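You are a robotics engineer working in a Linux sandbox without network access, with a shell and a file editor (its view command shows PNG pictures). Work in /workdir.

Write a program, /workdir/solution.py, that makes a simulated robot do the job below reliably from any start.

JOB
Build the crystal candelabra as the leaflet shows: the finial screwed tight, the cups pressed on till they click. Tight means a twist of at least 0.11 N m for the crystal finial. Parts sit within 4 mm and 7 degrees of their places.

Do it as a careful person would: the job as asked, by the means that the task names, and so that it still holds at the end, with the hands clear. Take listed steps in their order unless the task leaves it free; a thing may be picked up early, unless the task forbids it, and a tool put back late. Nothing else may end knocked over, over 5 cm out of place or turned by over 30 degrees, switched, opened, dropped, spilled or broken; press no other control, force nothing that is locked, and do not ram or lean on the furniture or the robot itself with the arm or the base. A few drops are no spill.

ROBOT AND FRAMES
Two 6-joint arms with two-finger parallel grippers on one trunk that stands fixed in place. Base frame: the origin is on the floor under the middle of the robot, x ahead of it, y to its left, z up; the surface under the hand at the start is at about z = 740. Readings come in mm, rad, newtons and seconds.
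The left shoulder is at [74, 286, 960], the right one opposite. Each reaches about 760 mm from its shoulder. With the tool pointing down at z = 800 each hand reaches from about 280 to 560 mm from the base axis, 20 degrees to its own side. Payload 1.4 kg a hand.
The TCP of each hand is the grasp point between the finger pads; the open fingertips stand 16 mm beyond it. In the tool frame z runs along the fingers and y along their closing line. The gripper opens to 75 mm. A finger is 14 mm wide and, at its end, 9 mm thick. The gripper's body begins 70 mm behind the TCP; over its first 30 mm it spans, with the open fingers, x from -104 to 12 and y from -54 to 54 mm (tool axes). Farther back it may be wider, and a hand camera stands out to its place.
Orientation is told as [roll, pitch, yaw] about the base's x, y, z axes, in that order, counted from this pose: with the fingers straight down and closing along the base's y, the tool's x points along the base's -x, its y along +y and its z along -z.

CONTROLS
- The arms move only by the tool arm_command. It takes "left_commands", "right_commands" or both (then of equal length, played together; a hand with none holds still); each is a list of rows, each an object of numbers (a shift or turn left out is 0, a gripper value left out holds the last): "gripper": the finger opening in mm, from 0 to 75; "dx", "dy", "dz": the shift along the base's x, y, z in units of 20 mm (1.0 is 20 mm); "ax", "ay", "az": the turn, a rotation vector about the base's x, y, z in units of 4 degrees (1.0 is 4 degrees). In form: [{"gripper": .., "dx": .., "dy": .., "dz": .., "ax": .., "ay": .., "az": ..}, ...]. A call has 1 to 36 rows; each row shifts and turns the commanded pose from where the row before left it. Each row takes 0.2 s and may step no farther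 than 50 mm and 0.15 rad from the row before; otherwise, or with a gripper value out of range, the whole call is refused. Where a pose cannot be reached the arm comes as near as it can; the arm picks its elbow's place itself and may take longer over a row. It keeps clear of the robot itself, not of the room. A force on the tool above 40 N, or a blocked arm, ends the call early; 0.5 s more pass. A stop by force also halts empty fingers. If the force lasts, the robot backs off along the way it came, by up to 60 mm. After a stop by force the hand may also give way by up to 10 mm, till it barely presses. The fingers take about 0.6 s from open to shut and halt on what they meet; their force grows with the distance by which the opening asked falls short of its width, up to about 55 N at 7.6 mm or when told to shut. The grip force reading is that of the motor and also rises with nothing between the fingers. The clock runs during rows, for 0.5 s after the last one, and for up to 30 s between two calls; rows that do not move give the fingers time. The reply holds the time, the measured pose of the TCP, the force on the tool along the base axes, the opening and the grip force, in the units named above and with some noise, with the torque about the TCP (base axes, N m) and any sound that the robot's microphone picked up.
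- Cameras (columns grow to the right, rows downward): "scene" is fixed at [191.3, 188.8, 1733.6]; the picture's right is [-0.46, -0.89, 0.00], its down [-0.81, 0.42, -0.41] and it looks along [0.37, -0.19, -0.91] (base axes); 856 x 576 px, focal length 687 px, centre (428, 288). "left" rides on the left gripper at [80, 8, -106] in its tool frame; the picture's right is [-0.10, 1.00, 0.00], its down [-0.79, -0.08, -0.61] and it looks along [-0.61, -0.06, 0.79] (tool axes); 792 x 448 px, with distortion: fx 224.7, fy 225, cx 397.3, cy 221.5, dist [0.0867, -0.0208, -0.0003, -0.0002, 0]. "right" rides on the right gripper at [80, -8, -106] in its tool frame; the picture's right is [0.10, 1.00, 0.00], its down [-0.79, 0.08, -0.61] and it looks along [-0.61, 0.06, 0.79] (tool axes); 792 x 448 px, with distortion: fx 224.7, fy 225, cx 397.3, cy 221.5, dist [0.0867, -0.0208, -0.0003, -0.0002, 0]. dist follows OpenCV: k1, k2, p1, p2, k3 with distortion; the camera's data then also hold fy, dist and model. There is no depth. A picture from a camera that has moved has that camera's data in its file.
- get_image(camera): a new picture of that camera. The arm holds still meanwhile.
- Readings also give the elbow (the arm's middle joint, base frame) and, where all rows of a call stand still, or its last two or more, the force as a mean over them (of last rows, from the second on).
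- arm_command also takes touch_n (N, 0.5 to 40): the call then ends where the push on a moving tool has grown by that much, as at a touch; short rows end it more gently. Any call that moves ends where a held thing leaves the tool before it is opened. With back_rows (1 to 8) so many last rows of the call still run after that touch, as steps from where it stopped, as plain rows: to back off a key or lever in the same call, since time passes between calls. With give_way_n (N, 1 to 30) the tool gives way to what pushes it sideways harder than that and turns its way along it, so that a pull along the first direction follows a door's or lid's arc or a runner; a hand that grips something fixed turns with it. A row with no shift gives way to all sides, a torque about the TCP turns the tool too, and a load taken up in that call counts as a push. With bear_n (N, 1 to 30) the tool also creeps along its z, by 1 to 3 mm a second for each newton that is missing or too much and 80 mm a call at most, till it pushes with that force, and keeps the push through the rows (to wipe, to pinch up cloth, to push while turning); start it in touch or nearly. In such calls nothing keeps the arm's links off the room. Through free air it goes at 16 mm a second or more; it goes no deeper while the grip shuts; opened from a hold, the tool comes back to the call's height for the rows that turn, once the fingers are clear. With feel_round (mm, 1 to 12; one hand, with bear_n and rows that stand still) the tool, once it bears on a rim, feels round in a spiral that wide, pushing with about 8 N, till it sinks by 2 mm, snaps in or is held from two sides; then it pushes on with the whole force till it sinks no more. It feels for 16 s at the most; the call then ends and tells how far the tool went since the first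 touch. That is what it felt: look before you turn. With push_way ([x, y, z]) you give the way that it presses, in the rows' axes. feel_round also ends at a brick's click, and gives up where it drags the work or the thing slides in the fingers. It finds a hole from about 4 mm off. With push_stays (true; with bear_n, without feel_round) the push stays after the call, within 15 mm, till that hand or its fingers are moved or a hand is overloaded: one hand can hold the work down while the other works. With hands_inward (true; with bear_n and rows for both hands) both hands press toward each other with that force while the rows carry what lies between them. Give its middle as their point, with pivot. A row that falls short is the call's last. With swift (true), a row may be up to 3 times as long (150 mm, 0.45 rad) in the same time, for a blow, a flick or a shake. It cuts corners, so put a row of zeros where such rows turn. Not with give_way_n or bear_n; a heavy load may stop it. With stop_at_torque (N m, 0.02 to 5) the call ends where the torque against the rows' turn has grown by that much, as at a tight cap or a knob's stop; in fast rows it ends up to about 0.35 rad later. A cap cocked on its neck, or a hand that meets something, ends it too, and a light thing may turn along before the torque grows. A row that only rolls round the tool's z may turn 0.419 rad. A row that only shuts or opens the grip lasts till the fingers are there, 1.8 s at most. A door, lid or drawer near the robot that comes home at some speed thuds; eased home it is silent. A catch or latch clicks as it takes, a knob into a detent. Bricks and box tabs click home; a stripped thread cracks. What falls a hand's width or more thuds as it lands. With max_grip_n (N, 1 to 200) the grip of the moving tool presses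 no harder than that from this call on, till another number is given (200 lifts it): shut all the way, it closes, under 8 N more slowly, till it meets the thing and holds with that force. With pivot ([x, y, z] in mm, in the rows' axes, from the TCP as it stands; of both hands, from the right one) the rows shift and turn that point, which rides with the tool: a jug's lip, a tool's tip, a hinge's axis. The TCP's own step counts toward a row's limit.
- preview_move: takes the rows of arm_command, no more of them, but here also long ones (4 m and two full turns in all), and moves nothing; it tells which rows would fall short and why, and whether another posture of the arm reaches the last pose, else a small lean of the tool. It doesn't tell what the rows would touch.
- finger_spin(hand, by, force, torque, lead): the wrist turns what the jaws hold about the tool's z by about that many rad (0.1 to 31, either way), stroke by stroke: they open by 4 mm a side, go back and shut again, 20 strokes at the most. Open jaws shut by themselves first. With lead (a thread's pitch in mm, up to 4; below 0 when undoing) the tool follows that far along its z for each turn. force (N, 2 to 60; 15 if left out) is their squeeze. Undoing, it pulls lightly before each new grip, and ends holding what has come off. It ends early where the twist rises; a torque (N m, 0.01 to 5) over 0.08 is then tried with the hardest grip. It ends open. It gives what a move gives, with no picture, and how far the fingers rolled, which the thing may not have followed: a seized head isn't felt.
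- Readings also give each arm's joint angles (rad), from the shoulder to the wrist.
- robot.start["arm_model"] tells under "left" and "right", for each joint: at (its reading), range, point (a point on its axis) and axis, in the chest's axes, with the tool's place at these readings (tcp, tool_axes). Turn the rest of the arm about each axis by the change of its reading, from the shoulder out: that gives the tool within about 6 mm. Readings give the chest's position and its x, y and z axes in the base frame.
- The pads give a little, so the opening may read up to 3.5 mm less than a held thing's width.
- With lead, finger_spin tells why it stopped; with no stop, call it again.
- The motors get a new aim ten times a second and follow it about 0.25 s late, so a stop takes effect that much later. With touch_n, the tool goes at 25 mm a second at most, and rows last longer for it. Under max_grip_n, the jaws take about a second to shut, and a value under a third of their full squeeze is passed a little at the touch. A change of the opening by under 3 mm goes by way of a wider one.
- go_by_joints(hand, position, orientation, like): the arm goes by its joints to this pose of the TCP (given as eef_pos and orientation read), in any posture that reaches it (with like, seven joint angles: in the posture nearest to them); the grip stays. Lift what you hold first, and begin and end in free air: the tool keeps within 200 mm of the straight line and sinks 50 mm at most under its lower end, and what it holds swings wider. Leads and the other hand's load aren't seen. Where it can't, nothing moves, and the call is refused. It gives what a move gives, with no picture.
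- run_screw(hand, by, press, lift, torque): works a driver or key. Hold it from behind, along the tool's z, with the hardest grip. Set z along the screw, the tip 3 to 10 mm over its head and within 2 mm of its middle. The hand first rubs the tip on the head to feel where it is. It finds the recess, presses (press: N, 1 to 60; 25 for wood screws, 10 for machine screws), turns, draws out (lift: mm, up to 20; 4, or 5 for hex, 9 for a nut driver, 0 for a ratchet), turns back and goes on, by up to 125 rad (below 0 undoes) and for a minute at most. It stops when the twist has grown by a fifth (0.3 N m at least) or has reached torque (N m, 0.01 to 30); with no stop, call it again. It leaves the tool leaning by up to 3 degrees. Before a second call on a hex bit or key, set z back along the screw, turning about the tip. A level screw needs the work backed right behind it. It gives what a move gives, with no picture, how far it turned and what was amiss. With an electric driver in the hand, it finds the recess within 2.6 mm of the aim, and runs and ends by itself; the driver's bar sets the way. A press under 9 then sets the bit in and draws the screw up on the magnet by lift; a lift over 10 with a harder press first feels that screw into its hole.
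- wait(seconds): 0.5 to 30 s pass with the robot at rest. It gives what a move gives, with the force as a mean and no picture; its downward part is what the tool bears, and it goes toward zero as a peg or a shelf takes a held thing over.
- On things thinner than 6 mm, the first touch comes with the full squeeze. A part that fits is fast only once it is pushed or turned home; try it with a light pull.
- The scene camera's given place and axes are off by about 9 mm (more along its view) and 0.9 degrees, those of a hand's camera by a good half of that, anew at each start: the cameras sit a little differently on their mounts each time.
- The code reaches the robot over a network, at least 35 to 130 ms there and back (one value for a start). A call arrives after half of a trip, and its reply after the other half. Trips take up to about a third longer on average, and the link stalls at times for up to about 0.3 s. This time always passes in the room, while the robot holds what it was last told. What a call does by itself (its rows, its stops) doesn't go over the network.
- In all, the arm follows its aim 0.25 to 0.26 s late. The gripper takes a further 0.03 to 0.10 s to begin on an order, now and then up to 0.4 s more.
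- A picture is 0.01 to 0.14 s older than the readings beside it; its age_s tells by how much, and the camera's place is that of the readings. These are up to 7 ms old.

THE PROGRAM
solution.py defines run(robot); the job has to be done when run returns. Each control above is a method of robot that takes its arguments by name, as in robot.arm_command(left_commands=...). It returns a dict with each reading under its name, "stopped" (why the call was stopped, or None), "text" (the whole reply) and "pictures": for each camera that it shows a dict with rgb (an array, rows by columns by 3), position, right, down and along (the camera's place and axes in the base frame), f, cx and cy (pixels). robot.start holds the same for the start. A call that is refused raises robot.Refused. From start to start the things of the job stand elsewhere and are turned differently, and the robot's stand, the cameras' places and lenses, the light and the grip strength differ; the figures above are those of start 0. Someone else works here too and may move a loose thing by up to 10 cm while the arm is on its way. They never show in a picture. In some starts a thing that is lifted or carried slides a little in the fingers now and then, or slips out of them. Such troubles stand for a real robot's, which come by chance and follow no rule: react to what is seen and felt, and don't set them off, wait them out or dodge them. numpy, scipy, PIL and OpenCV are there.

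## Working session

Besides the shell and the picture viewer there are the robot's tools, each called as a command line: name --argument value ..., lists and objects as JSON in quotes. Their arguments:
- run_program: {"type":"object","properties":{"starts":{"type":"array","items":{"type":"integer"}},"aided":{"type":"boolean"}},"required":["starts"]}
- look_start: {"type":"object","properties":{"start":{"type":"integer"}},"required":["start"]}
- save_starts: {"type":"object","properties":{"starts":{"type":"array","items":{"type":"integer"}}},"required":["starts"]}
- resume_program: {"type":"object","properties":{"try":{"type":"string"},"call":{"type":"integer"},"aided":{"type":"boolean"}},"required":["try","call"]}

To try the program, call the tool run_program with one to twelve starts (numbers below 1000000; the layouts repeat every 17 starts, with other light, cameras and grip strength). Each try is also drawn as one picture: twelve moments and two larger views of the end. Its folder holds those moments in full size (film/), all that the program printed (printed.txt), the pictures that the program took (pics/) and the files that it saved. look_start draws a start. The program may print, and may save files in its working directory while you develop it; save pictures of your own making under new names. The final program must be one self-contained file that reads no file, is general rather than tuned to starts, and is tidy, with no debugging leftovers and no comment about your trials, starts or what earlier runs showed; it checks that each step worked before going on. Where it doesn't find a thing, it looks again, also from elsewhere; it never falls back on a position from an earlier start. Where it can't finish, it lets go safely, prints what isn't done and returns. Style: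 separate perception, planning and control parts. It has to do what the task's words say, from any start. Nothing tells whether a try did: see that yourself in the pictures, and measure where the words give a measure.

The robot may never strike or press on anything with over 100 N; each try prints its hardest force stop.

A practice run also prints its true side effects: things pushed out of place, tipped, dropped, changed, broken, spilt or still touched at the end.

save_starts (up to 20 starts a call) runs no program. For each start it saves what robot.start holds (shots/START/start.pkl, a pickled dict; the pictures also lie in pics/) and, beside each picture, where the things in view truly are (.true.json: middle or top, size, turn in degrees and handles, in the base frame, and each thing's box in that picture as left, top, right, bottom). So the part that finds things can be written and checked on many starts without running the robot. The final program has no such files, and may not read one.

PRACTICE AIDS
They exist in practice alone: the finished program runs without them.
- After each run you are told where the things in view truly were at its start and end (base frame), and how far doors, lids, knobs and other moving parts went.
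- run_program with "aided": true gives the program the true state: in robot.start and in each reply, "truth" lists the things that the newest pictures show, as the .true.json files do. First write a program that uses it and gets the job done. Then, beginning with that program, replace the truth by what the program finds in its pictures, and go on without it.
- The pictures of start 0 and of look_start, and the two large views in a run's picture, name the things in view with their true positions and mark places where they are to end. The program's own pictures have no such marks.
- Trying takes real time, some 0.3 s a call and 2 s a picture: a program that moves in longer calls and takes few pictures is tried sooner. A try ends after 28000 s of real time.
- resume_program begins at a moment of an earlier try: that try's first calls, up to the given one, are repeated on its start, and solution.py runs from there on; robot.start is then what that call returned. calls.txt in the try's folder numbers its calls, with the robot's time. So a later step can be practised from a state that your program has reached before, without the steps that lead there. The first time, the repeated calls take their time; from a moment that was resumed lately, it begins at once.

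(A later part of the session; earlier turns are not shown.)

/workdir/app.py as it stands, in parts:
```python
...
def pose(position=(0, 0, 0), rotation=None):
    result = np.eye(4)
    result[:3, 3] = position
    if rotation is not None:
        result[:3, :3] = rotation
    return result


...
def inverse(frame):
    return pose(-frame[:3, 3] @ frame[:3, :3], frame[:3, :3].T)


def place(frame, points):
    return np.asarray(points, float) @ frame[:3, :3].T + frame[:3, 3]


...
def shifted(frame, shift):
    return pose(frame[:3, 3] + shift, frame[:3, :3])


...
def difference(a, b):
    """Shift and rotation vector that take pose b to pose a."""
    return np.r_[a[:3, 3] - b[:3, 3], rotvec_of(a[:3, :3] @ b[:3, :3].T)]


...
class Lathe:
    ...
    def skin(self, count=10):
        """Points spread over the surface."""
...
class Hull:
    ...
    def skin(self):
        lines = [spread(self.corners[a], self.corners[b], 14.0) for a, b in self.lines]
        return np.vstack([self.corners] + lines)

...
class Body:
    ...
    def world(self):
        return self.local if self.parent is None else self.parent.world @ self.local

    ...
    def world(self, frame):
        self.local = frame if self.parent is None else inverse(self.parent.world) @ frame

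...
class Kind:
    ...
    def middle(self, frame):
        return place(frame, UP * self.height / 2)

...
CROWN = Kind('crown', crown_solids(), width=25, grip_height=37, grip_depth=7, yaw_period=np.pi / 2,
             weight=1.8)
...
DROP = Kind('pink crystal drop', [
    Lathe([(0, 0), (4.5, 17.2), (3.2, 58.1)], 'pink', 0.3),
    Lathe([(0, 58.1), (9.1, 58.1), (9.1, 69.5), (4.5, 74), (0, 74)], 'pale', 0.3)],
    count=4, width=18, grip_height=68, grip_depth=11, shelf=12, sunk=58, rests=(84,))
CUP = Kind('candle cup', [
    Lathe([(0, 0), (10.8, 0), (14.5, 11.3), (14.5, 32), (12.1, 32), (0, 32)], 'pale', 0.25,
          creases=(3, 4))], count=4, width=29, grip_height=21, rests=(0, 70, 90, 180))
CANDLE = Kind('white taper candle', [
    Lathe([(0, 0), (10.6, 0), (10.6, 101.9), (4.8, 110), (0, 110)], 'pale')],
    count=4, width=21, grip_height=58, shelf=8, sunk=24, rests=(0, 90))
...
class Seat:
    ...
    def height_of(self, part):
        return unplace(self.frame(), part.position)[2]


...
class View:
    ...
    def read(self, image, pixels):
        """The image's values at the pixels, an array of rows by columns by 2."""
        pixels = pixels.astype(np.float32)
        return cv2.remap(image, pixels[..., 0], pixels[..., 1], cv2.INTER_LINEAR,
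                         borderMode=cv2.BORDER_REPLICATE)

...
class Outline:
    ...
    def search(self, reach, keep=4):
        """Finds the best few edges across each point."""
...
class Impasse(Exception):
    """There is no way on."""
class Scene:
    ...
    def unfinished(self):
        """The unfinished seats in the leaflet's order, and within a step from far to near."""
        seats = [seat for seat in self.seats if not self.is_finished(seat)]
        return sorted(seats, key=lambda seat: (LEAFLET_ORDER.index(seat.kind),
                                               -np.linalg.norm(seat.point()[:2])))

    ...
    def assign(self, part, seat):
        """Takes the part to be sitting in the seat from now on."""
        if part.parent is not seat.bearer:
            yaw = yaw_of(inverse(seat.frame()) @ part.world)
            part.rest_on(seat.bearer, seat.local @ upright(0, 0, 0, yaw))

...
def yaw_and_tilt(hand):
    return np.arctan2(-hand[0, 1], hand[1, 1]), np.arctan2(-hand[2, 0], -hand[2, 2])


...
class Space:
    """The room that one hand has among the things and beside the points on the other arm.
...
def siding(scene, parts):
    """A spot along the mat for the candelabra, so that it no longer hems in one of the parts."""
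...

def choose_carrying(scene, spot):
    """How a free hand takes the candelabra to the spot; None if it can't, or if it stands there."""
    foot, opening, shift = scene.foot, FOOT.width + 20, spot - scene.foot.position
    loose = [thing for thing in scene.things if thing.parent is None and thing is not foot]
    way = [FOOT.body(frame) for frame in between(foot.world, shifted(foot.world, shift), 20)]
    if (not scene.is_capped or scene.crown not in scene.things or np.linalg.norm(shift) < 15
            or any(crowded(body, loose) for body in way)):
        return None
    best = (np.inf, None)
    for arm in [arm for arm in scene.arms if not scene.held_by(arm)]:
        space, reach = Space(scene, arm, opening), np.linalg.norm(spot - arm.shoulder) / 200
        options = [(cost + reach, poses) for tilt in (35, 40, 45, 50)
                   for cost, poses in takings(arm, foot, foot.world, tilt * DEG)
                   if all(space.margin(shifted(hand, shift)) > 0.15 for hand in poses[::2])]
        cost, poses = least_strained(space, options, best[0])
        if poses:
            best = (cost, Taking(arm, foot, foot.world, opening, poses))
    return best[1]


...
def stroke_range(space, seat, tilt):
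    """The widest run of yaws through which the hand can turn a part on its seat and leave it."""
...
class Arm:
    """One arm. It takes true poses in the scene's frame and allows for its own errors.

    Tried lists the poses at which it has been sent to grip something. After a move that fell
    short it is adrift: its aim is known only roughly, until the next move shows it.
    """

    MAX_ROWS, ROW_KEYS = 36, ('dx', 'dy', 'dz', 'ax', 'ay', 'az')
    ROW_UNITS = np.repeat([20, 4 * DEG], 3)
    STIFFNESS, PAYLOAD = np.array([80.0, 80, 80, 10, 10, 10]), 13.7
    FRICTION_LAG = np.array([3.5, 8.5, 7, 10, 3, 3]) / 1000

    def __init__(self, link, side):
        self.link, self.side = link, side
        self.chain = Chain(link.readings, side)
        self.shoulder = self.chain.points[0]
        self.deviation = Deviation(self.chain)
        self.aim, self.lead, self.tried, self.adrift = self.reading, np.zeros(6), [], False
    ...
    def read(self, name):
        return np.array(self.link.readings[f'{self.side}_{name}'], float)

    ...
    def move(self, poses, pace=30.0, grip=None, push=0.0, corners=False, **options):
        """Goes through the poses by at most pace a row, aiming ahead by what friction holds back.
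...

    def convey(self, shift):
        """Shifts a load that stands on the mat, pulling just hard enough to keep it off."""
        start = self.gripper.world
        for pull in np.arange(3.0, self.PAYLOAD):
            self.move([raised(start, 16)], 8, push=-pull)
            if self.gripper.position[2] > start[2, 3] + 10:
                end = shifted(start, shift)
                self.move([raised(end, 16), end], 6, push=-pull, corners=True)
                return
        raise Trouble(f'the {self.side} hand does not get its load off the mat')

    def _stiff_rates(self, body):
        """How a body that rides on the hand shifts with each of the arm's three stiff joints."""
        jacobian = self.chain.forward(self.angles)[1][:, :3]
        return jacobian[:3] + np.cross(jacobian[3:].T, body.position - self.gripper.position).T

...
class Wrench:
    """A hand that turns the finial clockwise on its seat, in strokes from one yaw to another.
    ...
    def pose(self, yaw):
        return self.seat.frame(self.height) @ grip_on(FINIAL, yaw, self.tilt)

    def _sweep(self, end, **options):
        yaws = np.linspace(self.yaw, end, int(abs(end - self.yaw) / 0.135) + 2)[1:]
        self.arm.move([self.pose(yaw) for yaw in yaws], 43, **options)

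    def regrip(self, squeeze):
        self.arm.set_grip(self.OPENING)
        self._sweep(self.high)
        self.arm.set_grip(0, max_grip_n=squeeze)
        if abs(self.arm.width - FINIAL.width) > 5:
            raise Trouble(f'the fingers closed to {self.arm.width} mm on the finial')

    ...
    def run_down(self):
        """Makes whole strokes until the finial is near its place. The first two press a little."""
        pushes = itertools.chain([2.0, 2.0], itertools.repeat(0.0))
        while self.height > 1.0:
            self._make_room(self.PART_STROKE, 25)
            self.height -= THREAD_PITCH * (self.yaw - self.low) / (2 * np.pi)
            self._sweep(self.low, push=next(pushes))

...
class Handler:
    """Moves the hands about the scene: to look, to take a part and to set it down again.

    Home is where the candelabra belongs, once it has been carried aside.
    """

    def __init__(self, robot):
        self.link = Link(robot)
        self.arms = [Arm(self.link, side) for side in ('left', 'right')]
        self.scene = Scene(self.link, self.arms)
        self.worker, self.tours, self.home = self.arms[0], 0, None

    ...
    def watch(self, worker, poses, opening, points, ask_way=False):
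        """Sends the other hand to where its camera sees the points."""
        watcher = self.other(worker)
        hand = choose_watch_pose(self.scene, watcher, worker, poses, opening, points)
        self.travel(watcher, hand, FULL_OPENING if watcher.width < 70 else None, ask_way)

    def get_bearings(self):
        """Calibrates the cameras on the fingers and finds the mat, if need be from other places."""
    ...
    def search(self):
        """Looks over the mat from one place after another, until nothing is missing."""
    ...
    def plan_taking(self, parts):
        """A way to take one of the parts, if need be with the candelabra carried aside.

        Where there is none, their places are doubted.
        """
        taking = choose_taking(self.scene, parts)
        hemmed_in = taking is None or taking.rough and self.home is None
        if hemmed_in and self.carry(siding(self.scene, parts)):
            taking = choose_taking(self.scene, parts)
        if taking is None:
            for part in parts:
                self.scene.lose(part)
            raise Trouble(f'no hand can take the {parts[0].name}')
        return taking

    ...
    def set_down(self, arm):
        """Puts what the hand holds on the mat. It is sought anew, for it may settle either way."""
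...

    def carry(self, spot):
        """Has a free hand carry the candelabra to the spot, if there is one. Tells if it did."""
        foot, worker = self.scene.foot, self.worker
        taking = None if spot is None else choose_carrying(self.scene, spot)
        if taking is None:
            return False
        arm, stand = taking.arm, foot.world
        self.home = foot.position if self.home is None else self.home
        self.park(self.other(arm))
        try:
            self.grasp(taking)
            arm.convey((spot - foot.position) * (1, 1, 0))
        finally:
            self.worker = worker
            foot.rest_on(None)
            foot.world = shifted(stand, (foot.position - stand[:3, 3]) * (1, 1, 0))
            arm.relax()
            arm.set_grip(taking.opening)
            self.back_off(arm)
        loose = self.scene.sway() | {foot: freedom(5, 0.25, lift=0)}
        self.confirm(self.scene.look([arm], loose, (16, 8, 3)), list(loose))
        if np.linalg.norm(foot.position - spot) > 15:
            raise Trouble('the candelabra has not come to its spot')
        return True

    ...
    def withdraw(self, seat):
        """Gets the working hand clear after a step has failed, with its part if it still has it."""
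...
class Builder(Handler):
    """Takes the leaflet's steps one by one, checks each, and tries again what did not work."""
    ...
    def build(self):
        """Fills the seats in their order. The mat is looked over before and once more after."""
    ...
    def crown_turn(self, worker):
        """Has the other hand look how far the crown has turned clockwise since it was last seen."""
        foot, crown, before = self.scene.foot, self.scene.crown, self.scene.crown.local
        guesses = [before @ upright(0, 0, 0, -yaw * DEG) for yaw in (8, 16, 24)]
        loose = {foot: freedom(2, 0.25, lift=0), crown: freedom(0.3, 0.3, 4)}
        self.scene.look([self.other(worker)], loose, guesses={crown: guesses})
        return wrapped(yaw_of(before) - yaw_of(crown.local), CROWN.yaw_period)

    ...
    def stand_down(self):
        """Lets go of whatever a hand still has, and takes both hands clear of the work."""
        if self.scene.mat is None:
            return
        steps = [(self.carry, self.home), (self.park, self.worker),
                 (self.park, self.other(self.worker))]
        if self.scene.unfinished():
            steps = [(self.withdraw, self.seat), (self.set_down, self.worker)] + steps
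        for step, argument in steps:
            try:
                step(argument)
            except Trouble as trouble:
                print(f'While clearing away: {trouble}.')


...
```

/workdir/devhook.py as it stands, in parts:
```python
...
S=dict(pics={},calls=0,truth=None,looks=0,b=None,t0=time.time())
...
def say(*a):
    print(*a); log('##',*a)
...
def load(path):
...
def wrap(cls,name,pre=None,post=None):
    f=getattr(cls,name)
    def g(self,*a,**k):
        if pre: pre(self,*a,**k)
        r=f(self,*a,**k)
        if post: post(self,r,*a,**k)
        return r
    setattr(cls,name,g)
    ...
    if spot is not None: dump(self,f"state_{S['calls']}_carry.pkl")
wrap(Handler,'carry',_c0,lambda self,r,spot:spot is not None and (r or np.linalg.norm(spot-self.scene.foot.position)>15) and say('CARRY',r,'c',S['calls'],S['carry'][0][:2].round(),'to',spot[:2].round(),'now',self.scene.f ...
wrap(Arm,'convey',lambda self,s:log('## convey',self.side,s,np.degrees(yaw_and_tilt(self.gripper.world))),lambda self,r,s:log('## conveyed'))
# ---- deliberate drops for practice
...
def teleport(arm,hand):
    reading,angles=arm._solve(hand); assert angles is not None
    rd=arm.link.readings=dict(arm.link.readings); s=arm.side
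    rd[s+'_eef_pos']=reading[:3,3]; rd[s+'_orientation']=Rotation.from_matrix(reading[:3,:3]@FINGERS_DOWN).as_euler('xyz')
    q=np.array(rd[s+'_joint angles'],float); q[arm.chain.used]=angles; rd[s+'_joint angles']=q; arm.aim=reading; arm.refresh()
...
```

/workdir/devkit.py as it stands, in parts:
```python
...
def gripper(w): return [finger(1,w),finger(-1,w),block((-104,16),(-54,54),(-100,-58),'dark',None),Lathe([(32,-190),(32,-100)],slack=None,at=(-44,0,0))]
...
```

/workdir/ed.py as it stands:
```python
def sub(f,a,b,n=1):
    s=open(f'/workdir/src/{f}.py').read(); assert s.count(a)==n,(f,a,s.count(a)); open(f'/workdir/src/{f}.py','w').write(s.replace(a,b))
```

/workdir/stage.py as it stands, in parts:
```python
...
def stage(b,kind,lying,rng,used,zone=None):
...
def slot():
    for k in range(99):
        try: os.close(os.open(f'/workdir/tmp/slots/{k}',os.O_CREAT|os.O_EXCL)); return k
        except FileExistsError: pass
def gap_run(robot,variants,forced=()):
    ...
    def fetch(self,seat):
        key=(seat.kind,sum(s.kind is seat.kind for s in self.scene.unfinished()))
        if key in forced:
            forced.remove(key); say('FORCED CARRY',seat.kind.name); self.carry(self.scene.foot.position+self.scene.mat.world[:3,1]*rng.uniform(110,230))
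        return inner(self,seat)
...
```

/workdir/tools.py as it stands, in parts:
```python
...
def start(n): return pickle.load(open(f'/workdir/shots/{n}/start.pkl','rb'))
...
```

```bash
cd /workdir
cat > /tmp/e2.py <<'EOF'
from ed import sub
import re
s=open('/workdir/src/60_control.py').read()
a=s.index("    def convey(self, shift):"); b=s.index("    def _stiff_rates")
s=s[:a]+'''    def drag(self, shift):
        """Slides a heavy load over the mat, taking off as much of its weight as the arm may."""
        goal = start = self.gripper.world
        self.move([start], 8, push=-self.PAYLOAD)
        for _ in range(2):
            goal = shifted(goal, (start[:3, 3] + shift - self.gripper.position) * (1, 1, 0))
            self.move([goal], 6, push=-self.PAYLOAD)
        self.move([shifted(start, (self.gripper.position - start[:3, 3]) * (1, 1, 0))], 8)

'''+s[b:]
s=s.replace("10, 10, 10]), 13.7","10, 10, 10]), 13.0")
open('/workdir/src/60_control.py','w').write(s)
sub('70_job','arm.convey(','arm.drag(')
sub('70_job','''    def carry(self, spot):
        """Has a free hand carry the candelabra to the spot, if there is one. Tells if it did."""''','''    def drag(self, spot):
        """Has a free hand drag the candelabra to the spot, if there is one. Tells if it did."""''')
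s=open('/workdir/src/70_job.py').read()
s=s.replace('self.carry(','self.drag(').replace('(self.carry,','(self.drag,').replace('choose_carrying','choose_dragging').replace('been carried aside','been moved aside').replace('candelabra carried aside','candelabra moved aside')
open('/workdir/src/70_job.py','w').write(s)
s=open('/workdir/src/50_plan.py').read().replace('choose_carrying','choose_dragging'); open('/workdir/src/50_plan.py','w').write(s)
s=open('/workdir/devhook.py').read().replace("wrap(Handler,'carry'","wrap(Handler,'drag'").replace("wrap(Arm,'convey'","wrap(Arm,'drag'"); open('/workdir/devhook.py','w').write(s)
EOF
PYTHONPATH=/workdir python3 /tmp/e2.py
cat >> stage.py <<'EOF'

class Enough(Exception): pass
def drag_run(robot,variants,limit):
    k=slot(); kind,lying,zone,first_,forced=variants[k%len(variants)]; t0=time.time()
    rng=np.random.default_rng(int(abs(np.sum(robot.start['left_eef_pos'])*1000+np.sum(robot.start['pictures']['left']['rgb'][::9,::9]))))
    b=Builder(robot); b.get_bearings(); b.search(); say('variant',k,kind and kind.name,lying,zone,first_)
    if kind:
        try: stage(b,kind,lying,rng,[],zone)
        except Trouble as t: say('staging trouble',t); b.withdraw(b.seat); b.set_down(b.worker)
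        b.search()
    Builder.get_bearings=lambda self:None
    for arm in b.arms: arm.tried=[]
    def tighten(self,arm,part,seat):   # practice only: no check by the crown
        tilt,height=yaw_and_tilt(inverse(part.local))[1],seat.height_of(part)
        self.scene.assign(part,seat); space=Space(self.scene,arm,Wrench.OPENING,[part])
        wrench=Wrench(arm,seat,tilt,height,*stroke_range(space,seat,tilt))
        poses=[wrench.pose(yaw) for yaw in np.linspace(wrench.low,wrench.high,13)]
        self.watch(arm,poses,Wrench.OPENING,place(self.scene.crown.world,CROWN.skin[::40]))
        wrench.run_down()
        for _ in range(8):
            wrench.regrip(25)
            try: wrench._sweep(wrench.low,stop_at_torque=wrench.SNUG_TORQUE)
            except Resistance: say('snug'); break
        self.crown_turn(arm); part.fixed=True
    Builder.tighten=tighten
    _spares=Builder.spares
    def spares(self,kd):
        all_=_spares(self,kd); near=[t for t in all_ if t.parent is None and np.linalg.norm((kd.middle(t.world)-self.scene.foot.position)[:2])<125]
        return near if near and first_ else all_
    Builder.spares=spares
    inner=Builder.fetch; forced=list(forced)
    def fetch(self,seat):
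        if time.time()-t0>limit: raise Impasse('practice time is up')
        key=(seat.kind,sum(s.kind is seat.kind for s in self.scene.unfinished()))
        if key in forced:
            forced.remove(key); say('FORCED DRAG',seat.kind.name); self.drag(self.scene.foot.position+self.scene.mat.world[:3,1]*rng.uniform(110,230))
        return inner(self,seat)
    Builder.fetch=fetch
    _rec=Builder.recover
    def recover(self,n):
        if time.time()-t0>limit: raise Impasse('practice time is up')
        _rec(self,n)
    Builder.recover=recover
    try: b.build()
    except Impasse as i: say(f'Stopping: {i}.')
    b.stand_down()
    left=[s.kind.name for s in b.scene.unfinished()]; say('Not done: '+', '.join(left) if left else 'The candelabra is built.')
EOF
cat > plan.py <<'EOF'
from devhook import *
import stage
GAP=((82,100),(-82,-64)); BEHIND=((82,105),(-62,-30))
def go(robot):
    stage.drag_run(robot,[(CUP,False,GAP,True,()),(CUP,False,BEHIND,True,()),(DROP,True,((80,105),(-90,-55)),True,()),(None,0,0,0,[(DROP,4),(CUP,4),(CANDLE,1)]),
      (CUP,True,((82,105),(-85,-40)),True,()),(CUP,False,((82,100),(-82,-45)),False,()),(None,0,0,0,[(DROP,2),(CANDLE,2)]),(CUP,False,GAP,False,())],36*60)
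EOF
python3 build.py dev; awk 'length>100' app.py; export OMP_NUM_THREADS=1 OPENBLAS_NUM_THREADS=1; python3 -c "
import devhook, stage
from devhook import *
b=load('runs/042_start600/state_579_carry.pkl'); S['b']=b
devhook.LOG=open('/dev/null','w')
sp=siding(b.scene,b.scene.spares(CUP)); t=choose_dragging(b.scene,sp); print(sp,t.arm.side)
arm=t.arm; teleport(arm,t.poses[-1])
def fake(self,aims,grip=None,**o):
    d=np.array([difference(q,p) for p,q in zip([self.aim]+aims,aims)]); print(len(aims),d.sum(0)/U,np.abs(d/U).max(0)); self.aim=aims[-1]
    if abs(d.sum(0)[1])>50: a=self.aim; teleport(self,shifted(t.poses[-1],(sp-b.scene.foot.position)*.95)); self.aim=a
Arm.play=fake
arm.drag((sp-b.scene.foot.position)*(1,1,0))
"; grep -n "def drag" -A24 src/70_job.py; rm -f tmp/slots/*
```

```text
[493.2 105.9 743.9] left
14 [ 28.1 -22.2  84.1  -9.3 -12.8  -0.8] [2.3 1.8 7.  0.8 1.1 0.1]
21 [  5.  109.4  -9.2   2.7  -1.2  -0. ] [0.3 5.8 0.5 0.1 0.1 0. ]
2 [-1.8  6.1 -2.1  0.4  0.6  0. ] [0.9 3.1 1.1 0.2 0.3 0. ]
12 [-30.2   5.1 -73.5   6.4  13.3   1.3] [3.  0.5 7.3 0.6 1.3 0.1]
247:    def drag(self, spot):
248-        """Has a free hand drag the candelabra to the spot, if there is one. Tells if it did."""
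249-        foot, worker = self.scene.foot, self.worker
250-        taking = None if spot is None else choose_dragging(self.scene, spot)
251-        if taking is None:
252-            return False
253-        arm, stand = taking.arm, foot.world
254-        self.home = foot.position if self.home is None else self.home
255-        self.park(self.other(arm))
256-        try:
257-            self.grasp(taking)
258-            arm.drag((spot - foot.position) * (1, 1, 0))
259-        finally:
260-            self.worker = worker
261-            foot.rest_on(None)
262-            foot.world = shifted(stand, (foot.position - stand[:3, 3]) * (1, 1, 0))
263-            arm.relax()
264-            arm.set_grip(taking.opening)
265-            self.back_off(arm)
266-        loose = self.scene.sway() | {foot: freedom(5, 0.25, lift=0)}
267-        self.confirm(self.scene.look([arm], loose, (16, 8, 3)), list(loose))
268-        if np.linalg.norm(foot.position - spot) > 15:
269-            raise Trouble('the candelabra has not come to its spot')
270-        return True
271-
```

run_program --starts '[610,611,612,613,614,615,616,617]' --aided true

```text
start 610: the program ran to its end; ended at 1018 s after 577 calls; force stops 0; side effects: none; picture: runs/044_start610/film.png
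truly, at the start (base frame, mm): candelabra foot middle [495.0, -5.0, 838.0], turned -90.0 degrees; crystal ball bead middle [390.0, 295.0, 765.0], turned -90.0 degrees; rhinestone spacer middle [390.0, 220.0, 754.0], turned -90.0 degrees; pink barrel bead middle [390.0, 150.0, 770.0], turned -90.0 degrees; candelabra crown middle [540.0, 230.0, 770.0], turned -45.0 degrees; pink crystal drop middle [535.0, -150.0, 797.0], turned -90.0 degrees; white taper candle middle [610.0, -150.0, 811.0], turned -90.0 degrees; pink crystal drop middle [535.0, -205.0, 797.0], turned -90.0 degrees; white taper candle middle [610.0, -205.0, 811.0], turned -90.0 degrees; pink crystal drop middle [535.0, -260.0, 797.0], turned -90.0 degrees; white taper candle middle [610.0, -260.0, 811.0], turned -90.0 degrees; pink crystal drop middle [535.0, -315.0, 797.0], turned -90.0 degrees; white taper candle middle [610.0, -315.0, 811.0], turned -90.0 degrees; crystal finial middle [383.0, -230.0, 767.0], turned 180.0 degrees; candle cup middle [455.0, -150.0, 764.0], turned 180.0 degrees; candle cup middle [455.0, -205.0, 764.0], turned 180.0 degrees
truly, at the end (base frame, mm): candelabra foot middle [483.0, 2.0, 838.0], turned -103.0 degrees; crystal ball bead middle [483.0, 2.0, 799.0], turned -125.0 degrees; rhinestone spacer middle [483.0, 2.0, 822.0], turned -99.0 degrees; pink barrel bead middle [484.0, 1.0, 851.0], turned -101.0 degrees; candelabra crown middle [484.0, 1.0, 895.0], turned -100.0 degrees; pink crystal drop middle [536.0, 37.0, 883.0], turned -108.0 degrees; white taper candle middle [568.0, -14.0, 966.0], turned -63.0 degrees; pink crystal drop middle [520.0, -49.0, 883.0], turned -48.0 degrees; white taper candle middle [499.0, 85.0, 966.0], turned -32.0 degrees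; pink crystal drop middle [450.0, 52.0, 883.0], turned -64.0 degrees; white taper candle middle [610.0, -260.0, 811.0], turned -90.0 degrees; pink crystal drop middle [434.0, -34.0, 883.0], turned -75.0 degrees; white taper candle middle [610.0, -315.0, 811.0], turned -90.0 degrees; crystal finial middle [483.0, 2.0, 936.0], turned -170.0 degrees; candle cup middle [568.0, -14.0, 915.0], turned 176.0 degrees; candle cup middle [499.0, 85.0, 915.0], turned 174.0 degrees
variant 6 None 0 0 0
follow pink barrel bead [388.  140.1 748.7] True [368.2  51.8 748.7]
A step did not work: the left hand stopped: stopped in row 9 (left hand): the held thing left the tool; the commanded pose is now the measured one.
A step did not work: the left hand stopped: left hand out of reach, approached as far as the arm can: row 10 (row 10: the arm would meet the other arm; short by 8.0 mm and 0.0 rad).
snug
FORCED DRAG pink crystal drop
A step did not work: the left hand stopped: stopped in row 17 (left hand): the arm was blocked; the commanded pose is now the measured one.
Stopping: practice time is up.
Not done: white taper candle, white taper candle
checkpoint end call 577 t 1018.0 real 2269

start 611: the program ran to its end; ended at 989 s after 534 calls; force stops 0; side effects: none; picture: runs/044_start611/film.png
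truly, at the start (base frame, mm): candelabra foot middle [487.0, -19.0, 838.0], turned -91.0 degrees; crystal ball bead middle [386.0, 283.0, 765.0], turned -91.0 degrees; rhinestone spacer middle [385.0, 208.0, 754.0], turned -91.0 degrees; pink barrel bead middle [384.0, 138.0, 770.0], turned -91.0 degrees; candelabra crown middle [535.0, 215.0, 770.0], turned -46.0 degrees; pink crystal drop middle [524.0, -164.0, 797.0], turned -91.0 degrees; white taper candle middle [599.0, -166.0, 811.0], turned -91.0 degrees; pink crystal drop middle [523.0, -219.0, 797.0], turned -91.0 degrees; white taper candle middle [598.0, -221.0, 811.0], turned -91.0 degrees; pink crystal drop middle [523.0, -274.0, 797.0], turned -91.0 degrees; white taper candle middle [598.0, -276.0, 811.0], turned -91.0 degrees; pink crystal drop middle [522.0, -329.0, 797.0], turned -91.0 degrees; white taper candle middle [597.0, -331.0, 811.0], turned -91.0 degrees; crystal finial middle [371.0, -242.0, 767.0], turned 179.0 degrees; candle cup middle [444.0, -163.0, 764.0], turned 179.0 degrees; candle cup middle [443.0, -218.0, 764.0], turned 179.0 degrees
truly, at the end (base frame, mm): candelabra foot middle [487.0, -19.0, 838.0], turned -91.0 degrees; crystal ball bead middle [487.0, -18.0, 799.0], turned -112.0 degrees; rhinestone spacer middle [487.0, -19.0, 822.0], turned -87.0 degrees; pink barrel bead middle [487.0, -19.0, 851.0], turned -102.0 degrees; candelabra crown middle [488.0, -19.0, 895.0], turned -89.0 degrees; pink crystal drop middle [532.0, -60.0, 883.0], turned -77.0 degrees; white taper candle middle [599.0, -166.0, 811.0], turned -91.0 degrees; pink crystal drop middle [530.0, 27.0, 883.0], turned -52.0 degrees; white taper candle middle [599.0, -221.0, 811.0], turned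 -91.0 degrees; pink crystal drop middle [444.0, -63.0, 883.0], turned -49.0 degrees; white taper candle middle [598.0, -275.0, 811.0], turned -91.0 degrees; pink crystal drop middle [444.0, 25.0, 883.0], turned -69.0 degrees; white taper candle middle [597.0, -330.0, 811.0], turned -91.0 degrees; crystal finial middle [487.0, -19.0, 936.0], turned -161.0 degrees; candle cup middle [573.0, -18.0, 915.0], turned -110.0 degrees; candle cup middle [489.0, -104.0, 915.0], turned 133.0 degrees
variant 4 candle cup True ((82, 105), (-85, -40)) True
no staging for candle cup
set down candle cup held at 35
snug
Stopping: practice time is up.
Not done: white taper candle, white taper candle, white taper candle, white taper candle
checkpoint end call 534 t 989.1 real 2236

start 612: the program ran to its end; ended at 979 s after 465 calls; force stops 0; side effects: none; picture: runs/044_start612/film.png
truly, at the start (base frame, mm): candelabra foot middle [495.0, -5.0, 838.0], turned -90.0 degrees; crystal ball bead middle [390.0, 295.0, 765.0], turned -90.0 degrees; rhinestone spacer middle [390.0, 220.0, 754.0], turned -90.0 degrees; pink barrel bead middle [390.0, 150.0, 770.0], turned -90.0 degrees; candelabra crown middle [540.0, 230.0, 770.0], turned -45.0 degrees; pink crystal drop middle [535.0, -150.0, 797.0], turned -90.0 degrees; white taper candle middle [610.0, -150.0, 811.0], turned -90.0 degrees; pink crystal drop middle [535.0, -205.0, 797.0], turned -90.0 degrees; white taper candle middle [610.0, -205.0, 811.0], turned -90.0 degrees; pink crystal drop middle [535.0, -260.0, 797.0], turned -90.0 degrees; white taper candle middle [610.0, -260.0, 811.0], turned -90.0 degrees; pink crystal drop middle [535.0, -315.0, 797.0], turned -90.0 degrees; white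 taper candle middle [610.0, -315.0, 811.0], turned -90.0 degrees; crystal finial middle [383.0, -230.0, 767.0], turned 180.0 degrees; candle cup middle [455.0, -150.0, 764.0], turned 180.0 degrees; candle cup middle [455.0, -205.0, 764.0], turned 180.0 degrees
truly, at the end (base frame, mm): candelabra foot middle [500.0, 136.0, 838.0], turned -90.0 degrees; crystal ball bead middle [499.0, 136.0, 799.0], turned -112.0 degrees; rhinestone spacer middle [500.0, 135.0, 822.0], turned -112.0 degrees; pink barrel bead middle [500.0, 136.0, 851.0], turned -112.0 degrees; candelabra crown middle [500.0, 135.0, 895.0], turned -88.0 degrees; pink crystal drop middle [546.0, 92.0, 883.0], turned -80.0 degrees; white taper candle middle [610.0, -151.0, 811.0], turned -90.0 degrees; pink crystal drop middle [544.0, 181.0, 883.0], turned -53.0 degrees; white taper candle middle [610.0, -206.0, 811.0], turned -90.0 degrees; pink crystal drop middle [458.0, 89.0, 883.0], turned -51.0 degrees; white taper candle middle [610.0, -261.0, 811.0], turned -90.0 degrees; pink crystal drop middle [456.0, 178.0, 883.0], turned -71.0 degrees; white taper candle middle [610.0, -316.0, 811.0], turned -90.0 degrees; crystal finial middle [500.0, 136.0, 937.0], turned 167.0 degrees; candle cup middle [540.0, -82.0, 764.0], turned -127.0 degrees; candle cup middle [455.0, -205.0, 764.0], turned 180.0 degrees
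variant 1 candle cup False ((82, 105), (-62, -30)) True
STAGED candle cup [540.3 -87.2] upright
follow crown [537.4 225.7 744.9] True [512.1 172.2 744.9]
follow crown [512.1 172.2 744.9] True [501.9 150.3 744.9]
A step did not work: the left hand stopped: stopped in row 14 (left hand): the arm was blocked; the commanded pose is now the measured one.
A step did not work: the left hand stopped: stopped in row 16 (left hand): the arm was blocked; the commanded pose is now the measured one.
CARRY True c 423 [496.  -8.] to [494. 129.] now [498. 130.] true [([496.0, -5.0, 838.0], -90.0, 0)] [([500.0, 136.0, 838.0], -90.0, 0)]
A step did not work: the left hand does not get to its place.
Stopping: practice time is up.
While clearing away: the left hand stopped: stopped in row 17 (left hand): the arm was blocked; the commanded pose is now the measured one.
Not done: candle cup, candle cup, candle cup, candle cup, white taper candle, white taper candle, white taper candle, white taper candle
checkpoint end call 465 t 978.9 real 2284

start 613: the program ran to its end; ended at 984 s after 507 calls; force stops 0; side effects: none; picture: runs/044_start613/film.png
truly, at the start (base frame, mm): candelabra foot middle [495.0, -5.0, 838.0], turned -90.0 degrees; crystal ball bead middle [390.0, 295.0, 765.0], turned -90.0 degrees; rhinestone spacer middle [390.0, 220.0, 754.0], turned -90.0 degrees; pink barrel bead middle [390.0, 150.0, 770.0], turned -90.0 degrees; candelabra crown middle [540.0, 230.0, 770.0], turned -45.0 degrees; pink crystal drop middle [535.0, -150.0, 797.0], turned -90.0 degrees; white taper candle middle [610.0, -150.0, 811.0], turned -90.0 degrees; pink crystal drop middle [535.0, -205.0, 797.0], turned -90.0 degrees; white taper candle middle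 [610.0, -205.0, 811.0], turned -90.0 degrees; pink crystal drop middle [535.0, -260.0, 797.0], turned -90.0 degrees; white taper candle middle [610.0, -260.0, 811.0], turned -90.0 degrees; pink crystal drop middle [535.0, -315.0, 797.0], turned -90.0 degrees; white taper candle middle [610.0, -315.0, 811.0], turned -90.0 degrees; crystal finial middle [383.0, -230.0, 767.0], turned 180.0 degrees; candle cup middle [455.0, -150.0, 764.0], turned 180.0 degrees; candle cup middle [455.0, -205.0, 764.0], turned 180.0 degrees
truly, at the end (base frame, mm): candelabra foot middle [496.0, -8.0, 838.0], turned -136.0 degrees; crystal ball bead middle [496.0, -8.0, 799.0], turned -155.0 degrees; rhinestone spacer middle [496.0, -7.0, 822.0], turned -158.0 degrees; pink barrel bead middle [495.0, -7.0, 851.0], turned -153.0 degrees; candelabra crown middle [495.0, -8.0, 895.0], turned -135.0 degrees; pink crystal drop middle [496.0, -71.0, 883.0], turned -141.0 degrees; white taper candle middle [609.0, -154.0, 811.0], turned -89.0 degrees; pink crystal drop middle [558.0, -8.0, 883.0], turned -102.0 degrees; white taper candle middle [610.0, -209.0, 811.0], turned -90.0 degrees; pink crystal drop middle [435.0, -8.0, 883.0], turned -98.0 degrees; white taper candle middle [611.0, -264.0, 811.0], turned -90.0 degrees; pink crystal drop middle [496.0, 53.0, 883.0], turned -106.0 degrees; white taper candle middle [611.0, -319.0, 811.0], turned -90.0 degrees; crystal finial middle [496.0, -8.0, 937.0], turned 171.0 degrees; candle cup middle [556.0, 52.0, 915.0], turned -126.0 degrees; candle cup middle [455.0, -205.0, 764.0], turned 180.0 degrees
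variant 0 candle cup False ((82, 100), (-82, -64)) True
STAGED candle cup [514.4 -85.9] upright
A step did not work: the crown is not seen where it was.
A step did not work: the right hand stopped: stopped in row 18 (right hand): the arm was blocked; the commanded pose is now the measured one.
A step did not work: the right hand stopped: stopped in row 19 (right hand): the arm was blocked; the commanded pose is now the measured one.
CARRY True c 479 [500. 136.] to [501.   2.] now [501.  -2.] true [([493.0, 131.0, 838.0], -137.0, 0)] [([496.0, -8.0, 838.0], -136.0, 0)]
Stopping: practice time is up.
Not done: candle cup, candle cup, candle cup, white taper candle, white taper candle, white taper candle, white taper candle
checkpoint end call 507 t 984.0 real 2377

start 614: the program ran to its end; ended at 1009 s after 512 calls; force stops 0; side effects: none; picture: runs/044_start614/film.png
truly, at the start (base frame, mm): candelabra foot middle [490.0, -17.0, 838.0], turned -89.0 degrees; crystal ball bead middle [382.0, 282.0, 765.0], turned -89.0 degrees; rhinestone spacer middle [383.0, 207.0, 754.0], turned -89.0 degrees; pink barrel bead middle [384.0, 137.0, 770.0], turned -89.0 degrees; candelabra crown middle [533.0, 218.0, 770.0], turned -44.0 degrees; pink crystal drop middle [531.0, -162.0, 797.0], turned -89.0 degrees; white taper candle middle [606.0, -161.0, 811.0], turned -89.0 degrees; pink crystal drop middle [532.0, -217.0, 797.0], turned -89.0 degrees; white taper candle middle [607.0, -216.0, 811.0], turned -89.0 degrees; pink crystal drop middle [532.0, -272.0, 797.0], turned -89.0 degrees; white taper candle middle [607.0, -271.0, 811.0], turned -89.0 degrees; pink crystal drop middle [533.0, -327.0, 797.0], turned -89.0 degrees;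 white taper candle middle [608.0, -326.0, 811.0], turned -89.0 degrees; crystal finial middle [380.0, -243.0, 767.0], turned -179.0 degrees; candle cup middle [451.0, -163.0, 764.0], turned -179.0 degrees; candle cup middle [452.0, -218.0, 764.0], turned -179.0 degrees
truly, at the end (base frame, mm): candelabra foot middle [486.0, -18.0, 838.0], turned -89.0 degrees; crystal ball bead middle [486.0, -17.0, 799.0], turned -110.0 degrees; rhinestone spacer middle [486.0, -17.0, 822.0], turned -85.0 degrees; pink barrel bead middle [486.0, -18.0, 851.0], turned -100.0 degrees; candelabra crown middle [487.0, -18.0, 895.0], turned -87.0 degrees; pink crystal drop middle [530.0, 28.0, 883.0], turned -64.0 degrees; white taper candle middle [606.0, -161.0, 811.0], turned -90.0 degrees; pink crystal drop middle [533.0, -59.0, 883.0], turned -38.0 degrees; white taper candle middle [607.0, -216.0, 811.0], turned -90.0 degrees; pink crystal drop middle [446.0, -62.0, 883.0], turned -51.0 degrees; white taper candle middle [607.0, -271.0, 811.0], turned -90.0 degrees; pink crystal drop middle [441.0, 24.0, 883.0], turned -72.0 degrees; white taper candle middle [607.0, -326.0, 811.0], turned -89.0 degrees; crystal finial middle [486.0, -18.0, 936.0], turned -171.0 degrees; candle cup middle [572.0, -14.0, 915.0], turned 151.0 degrees; candle cup middle [452.0, -218.0, 764.0], turned -179.0 degrees
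variant 3 None 0 0 0
snug
FORCED DRAG pink crystal drop
CARRY True c 252 [497. -10.] to [495. 191.] now [492. 191.] true [([490.0, -17.0, 838.0], -90.0, 0)] [([486.0, 183.0, 838.0], -90.0, 0)]
A step did not work: the right hand stopped: stopped in row 19 (right hand): the arm was blocked; the commanded pose is now the measured one.
A step did not work: the right hand stopped: stopped in row 19 (right hand): the arm was blocked; the commanded pose is now the measured one.
CARRY True c 297 [492. 187.] to [497. -10.] now [495. -13.] true [([485.0, 182.0, 838.0], -89.0, 0)] [([489.0, -20.0, 838.0], -89.0, 0)]
FORCED DRAG candle cup
CARRY True c 425 [496. -14.] to [495. 104.] now [492. 106.] true [([489.0, -20.0, 838.0], -89.0, 0)] [([484.0, 99.0, 838.0], -90.0, 0)]
CARRY True c 460 [492. 106.] to [497. -10.] now [492. -11.] true [([484.0, 99.0, 838.0], -90.0, 0)] [([486.0, -18.0, 838.0], -89.0, 0)]
set down candle cup held at 36
Stopping: practice time is up.
Not done: candle cup, candle cup, candle cup, white taper candle, white taper candle, white taper candle, white taper candle
checkpoint end call 512 t 1009.1 real 2341

start 615: the program ran to its end; ended at 1032 s after 563 calls; force stops 0; side effects: none; picture: runs/044_start615/film.png
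truly, at the start (base frame, mm): candelabra foot middle [495.0, -5.0, 838.0], turned -90.0 degrees; crystal ball bead middle [390.0, 295.0, 765.0], turned -90.0 degrees; rhinestone spacer middle [390.0, 220.0, 754.0], turned -90.0 degrees; pink barrel bead middle [390.0, 150.0, 770.0], turned -90.0 degrees; candelabra crown middle [540.0, 230.0, 770.0], turned -45.0 degrees; pink crystal drop middle [535.0, -150.0, 797.0], turned -90.0 degrees; white taper candle middle [610.0, -150.0, 811.0], turned -90.0 degrees; pink crystal drop middle [535.0, -205.0, 797.0], turned -90.0 degrees; white taper candle middle [610.0, -205.0, 811.0], turned -90.0 degrees; pink crystal drop middle [535.0, -260.0, 797.0], turned -90.0 degrees; white taper candle middle [610.0, -260.0, 811.0], turned -90.0 degrees; pink crystal drop middle [535.0, -315.0, 797.0], turned -90.0 degrees; white taper candle middle [610.0, -315.0, 811.0], turned -90.0 degrees; crystal finial middle [383.0, -230.0, 767.0], turned 180.0 degrees; candle cup middle [455.0, -150.0, 764.0], turned 180.0 degrees; candle cup middle [455.0, -205.0, 764.0], turned 180.0 degrees
truly, at the end (base frame, mm): candelabra foot middle [482.0, 16.0, 838.0], turned -108.0 degrees; crystal ball bead middle [482.0, 17.0, 799.0], turned -129.0 degrees; rhinestone spacer middle [483.0, 16.0, 822.0], turned -105.0 degrees; pink barrel bead middle [483.0, 16.0, 851.0], turned -119.0 degrees; candelabra crown middle [483.0, 16.0, 895.0], turned -106.0 degrees; pink crystal drop middle [539.0, 45.0, 883.0], turned -109.0 degrees; white taper candle middle [614.0, -152.0, 811.0], turned -91.0 degrees; pink crystal drop middle [514.0, -38.0, 883.0], turned -47.0 degrees; white taper candle middle [613.0, -207.0, 811.0], turned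 -91.0 degrees; pink crystal drop middle [455.0, 69.0, 883.0], turned -63.0 degrees; white taper candle middle [612.0, -262.0, 811.0], turned -91.0 degrees; pink crystal drop middle [431.0, -15.0, 883.0], turned -74.0 degrees; white taper candle middle [611.0, -317.0, 811.0], turned -91.0 degrees; crystal finial middle [482.0, 16.0, 936.0], turned 167.0 degrees; candle cup middle [401.0, 40.0, 915.0], turned -46.0 degrees; candle cup middle [564.0, -8.0, 915.0], turned 135.0 degrees
variant 7 candle cup False ((82, 100), (-82, -64)) False
STAGED candle cup [521.5 -92.1] upright
snug
CARRY True c 503 [482.   2.] to [482. 126.] now [481. 124.] true [([484.0, 7.0, 838.0], -107.0, 0)] [([483.0, 130.0, 838.0], -108.0, 0)]
CARRY True c 533 [481. 124.] to [482.   2.] now [480.   7.] true [([483.0, 130.0, 838.0], -108.0, 0)] [([482.0, 16.0, 838.0], -108.0, 0)]
Stopping: practice time is up.
Not done: white taper candle, white taper candle, white taper candle, white taper candle
checkpoint end call 563 t 1031.6 real 2443

start 616: the program ran to its end; ended at 1050 s after 541 calls; force stops 0; side effects: none; picture: runs/044_start616/film.png
truly, at the start (base frame, mm): candelabra foot middle [494.0, -3.0, 838.0], turned -89.0 degrees; crystal ball bead middle [383.0, 295.0, 765.0], turned -89.0 degrees; rhinestone spacer middle [385.0, 220.0, 754.0], turned -89.0 degrees; pink barrel bead middle [386.0, 150.0, 770.0], turned -89.0 degrees; candelabra crown middle [535.0, 233.0, 770.0], turned -44.0 degrees; pink crystal drop middle [536.0, -147.0, 797.0], turned -89.0 degrees; white taper candle middle [611.0, -146.0, 811.0], turned -89.0 degrees; pink crystal drop middle [537.0, -202.0, 797.0], turned -89.0 degrees; white taper candle middle [612.0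, -201.0, 811.0], turned -89.0 degrees; pink crystal drop middle [538.0, -257.0, 797.0], turned -89.0 degrees; white taper candle middle [613.0, -256.0, 811.0], turned -89.0 degrees; pink crystal drop middle [539.0, -312.0, 797.0], turned -89.0 degrees; white taper candle middle [614.0, -311.0, 811.0], turned -89.0 degrees; crystal finial middle [386.0, -230.0, 767.0], turned -179.0 degrees; candle cup middle [456.0, -149.0, 764.0], turned -179.0 degrees; candle cup middle [457.0, -204.0, 764.0], turned -179.0 degrees
truly, at the end (base frame, mm): candelabra foot middle [489.0, -2.0, 838.0], turned -88.0 degrees; crystal ball bead middle [490.0, -2.0, 799.0], turned -110.0 degrees; rhinestone spacer middle [490.0, -1.0, 822.0], turned -85.0 degrees; pink barrel bead middle [490.0, -2.0, 851.0], turned -99.0 degrees; candelabra crown middle [490.0, -2.0, 895.0], turned -86.0 degrees; pink crystal drop middle [537.0, -41.0, 883.0], turned -75.0 degrees; white taper candle middle [613.0, -150.0, 811.0], turned -89.0 degrees; pink crystal drop middle [530.0, 44.0, 883.0], turned -49.0 degrees; white taper candle middle [614.0, -205.0, 811.0], turned -89.0 degrees; pink crystal drop middle [451.0, -48.0, 883.0], turned -47.0 degrees; white taper candle middle [615.0, -260.0, 811.0], turned -89.0 degrees; pink crystal drop middle [443.0, 39.0, 883.0], turned -68.0 degrees; white taper candle middle [616.0, -315.0, 811.0], turned -89.0 degrees; crystal finial middle [489.0, -2.0, 936.0], turned -167.0 degrees; candle cup middle [527.0, -83.0, 764.0], turned -139.0 degrees; candle cup middle [574.0, 4.0, 915.0], turned 151.0 degrees
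variant 5 candle cup False ((82, 100), (-82, -45)) False
STAGED candle cup [530.6 -82.7] upright
snug
CARRY True c 515 [498.  -2.] to [496. 133.] now [489. 135.] true [([494.0, -3.0, 838.0], -89.0, 0)] [([486.0, 133.0, 838.0], -90.0, 0)]
A step did not work: the left hand does not get to its place.
Stopping: practice time is up.
CARRY True c 540 [489. 135.] to [498.  -2.] now [492.  -0.] true [([486.0, 133.0, 838.0], -90.0, 0)] [([489.0, -2.0, 838.0], -88.0, 0)]
Not done: candle cup, white taper candle, white taper candle, white taper candle, white taper candle
checkpoint end call 541 t 1049.6 real 2393

start 617: the program ran to its end; ended at 921 s after 414 calls; force stops 0; side effects: none; picture: runs/044_start617/film.png
truly, at the start (base frame, mm): candelabra foot middle [495.0, -5.0, 838.0], turned -90.0 degrees; crystal ball bead middle [390.0, 295.0, 765.0], turned -90.0 degrees; rhinestone spacer middle [390.0, 220.0, 754.0], turned -90.0 degrees; pink barrel bead middle [390.0, 150.0, 770.0], turned -90.0 degrees; candelabra crown middle [540.0, 230.0, 770.0], turned -45.0 degrees; pink crystal drop middle [535.0, -150.0, 797.0], turned -90.0 degrees; white taper candle middle [610.0, -150.0, 811.0], turned -90.0 degrees; pink crystal drop middle [535.0, -205.0, 797.0], turned -90.0 degrees; white taper candle middle [610.0, -205.0, 811.0], turned -90.0 degrees; pink crystal drop middle [535.0, -260.0, 797.0], turned -90.0 degrees; white taper candle middle [610.0, -260.0, 811.0], turned -90.0 degrees; pink crystal drop middle [535.0, -315.0, 797.0], turned -90.0 degrees; white taper candle middle [610.0, -315.0, 811.0], turned -90.0 degrees; crystal finial middle [383.0, -230.0, 767.0], turned 180.0 degrees; candle cup middle [455.0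, -150.0, 764.0], turned 180.0 degrees; candle cup middle [455.0, -205.0, 764.0], turned 180.0 degrees
truly, at the end (base frame, mm): candelabra foot middle [498.0, 5.0, 838.0], turned -88.0 degrees; crystal ball bead middle [498.0, 6.0, 799.0], turned -110.0 degrees; rhinestone spacer middle [498.0, 5.0, 822.0], turned -122.0 degrees; pink barrel bead middle [498.0, 5.0, 851.0], turned -122.0 degrees; candelabra crown middle [498.0, 5.0, 895.0], turned -86.0 degrees; pink crystal drop middle [528.0, -107.0, 755.0], turned -102.0 degrees; white taper candle middle [613.0, -151.0, 811.0], turned -91.0 degrees; pink crystal drop middle [386.0, 293.0, 755.0], turned -89.0 degrees; white taper candle middle [612.0, -206.0, 811.0], turned -91.0 degrees; pink crystal drop middle [536.0, -259.0, 797.0], turned -91.0 degrees; white taper candle middle [611.0, -261.0, 811.0], turned -91.0 degrees; pink crystal drop middle [535.0, -314.0, 797.0], turned -91.0 degrees; white taper candle middle [610.0, -316.0, 811.0], turned -91.0 degrees; crystal finial middle [498.0, 5.0, 936.0], turned -170.0 degrees; candle cup middle [455.0, -150.0, 764.0], turned 180.0 degrees; candle cup middle [455.0, -205.0, 764.0], turned 180.0 degrees
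variant 2 pink crystal drop True ((80, 105), (-90, -55)) True
STAGED pink crystal drop [ 506.1 -101.2] lying
follow crown [534.3 234.7 747.4] True [487.2 163.3 747.4]
snug
CARRY True c 273 [495.  -1.] to [492. 114.] now [492. 112.] true [([495.0, -5.0, 838.0], -90.0, 0)] [([496.0, 105.0, 838.0], -91.0, 0)]
NIP pink crystal drop [493. -94.] lean 84 r [-16.  45.] roll 0 skew 5
A step did not work: the right hand does not get to its place.
A step did not work: the right hand stopped: stopped in row 19 (right hand): the arm was blocked; the commanded pose is now the measured one.
A step did not work: the right hand stopped: stopped in row 17 (right hand): the arm was blocked; the commanded pose is now the measured one.
A step did not work: the right hand stopped: stopped in row 18 (right hand): the arm was blocked; the commanded pose is now the measured one.
set down pink crystal drop held at 60
A step did not work: the right hand stopped: stopped in row 19 (right hand): the arm was blocked; the commanded pose is now the measured one.
A step did not work: the right hand stopped: stopped in row 21 (right hand): the arm was blocked; the commanded pose is now the measured one.
Stopping: practice time is up.
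set down pink crystal drop held at 70
Not done: pink crystal drop, pink crystal drop, pink crystal drop, pink crystal drop, candle cup, candle cup, candle cup, candle cup, white taper candle, white taper candle, white taper candle, white taper candle
checkpoint end call 414 t 921.1 real 2189
```

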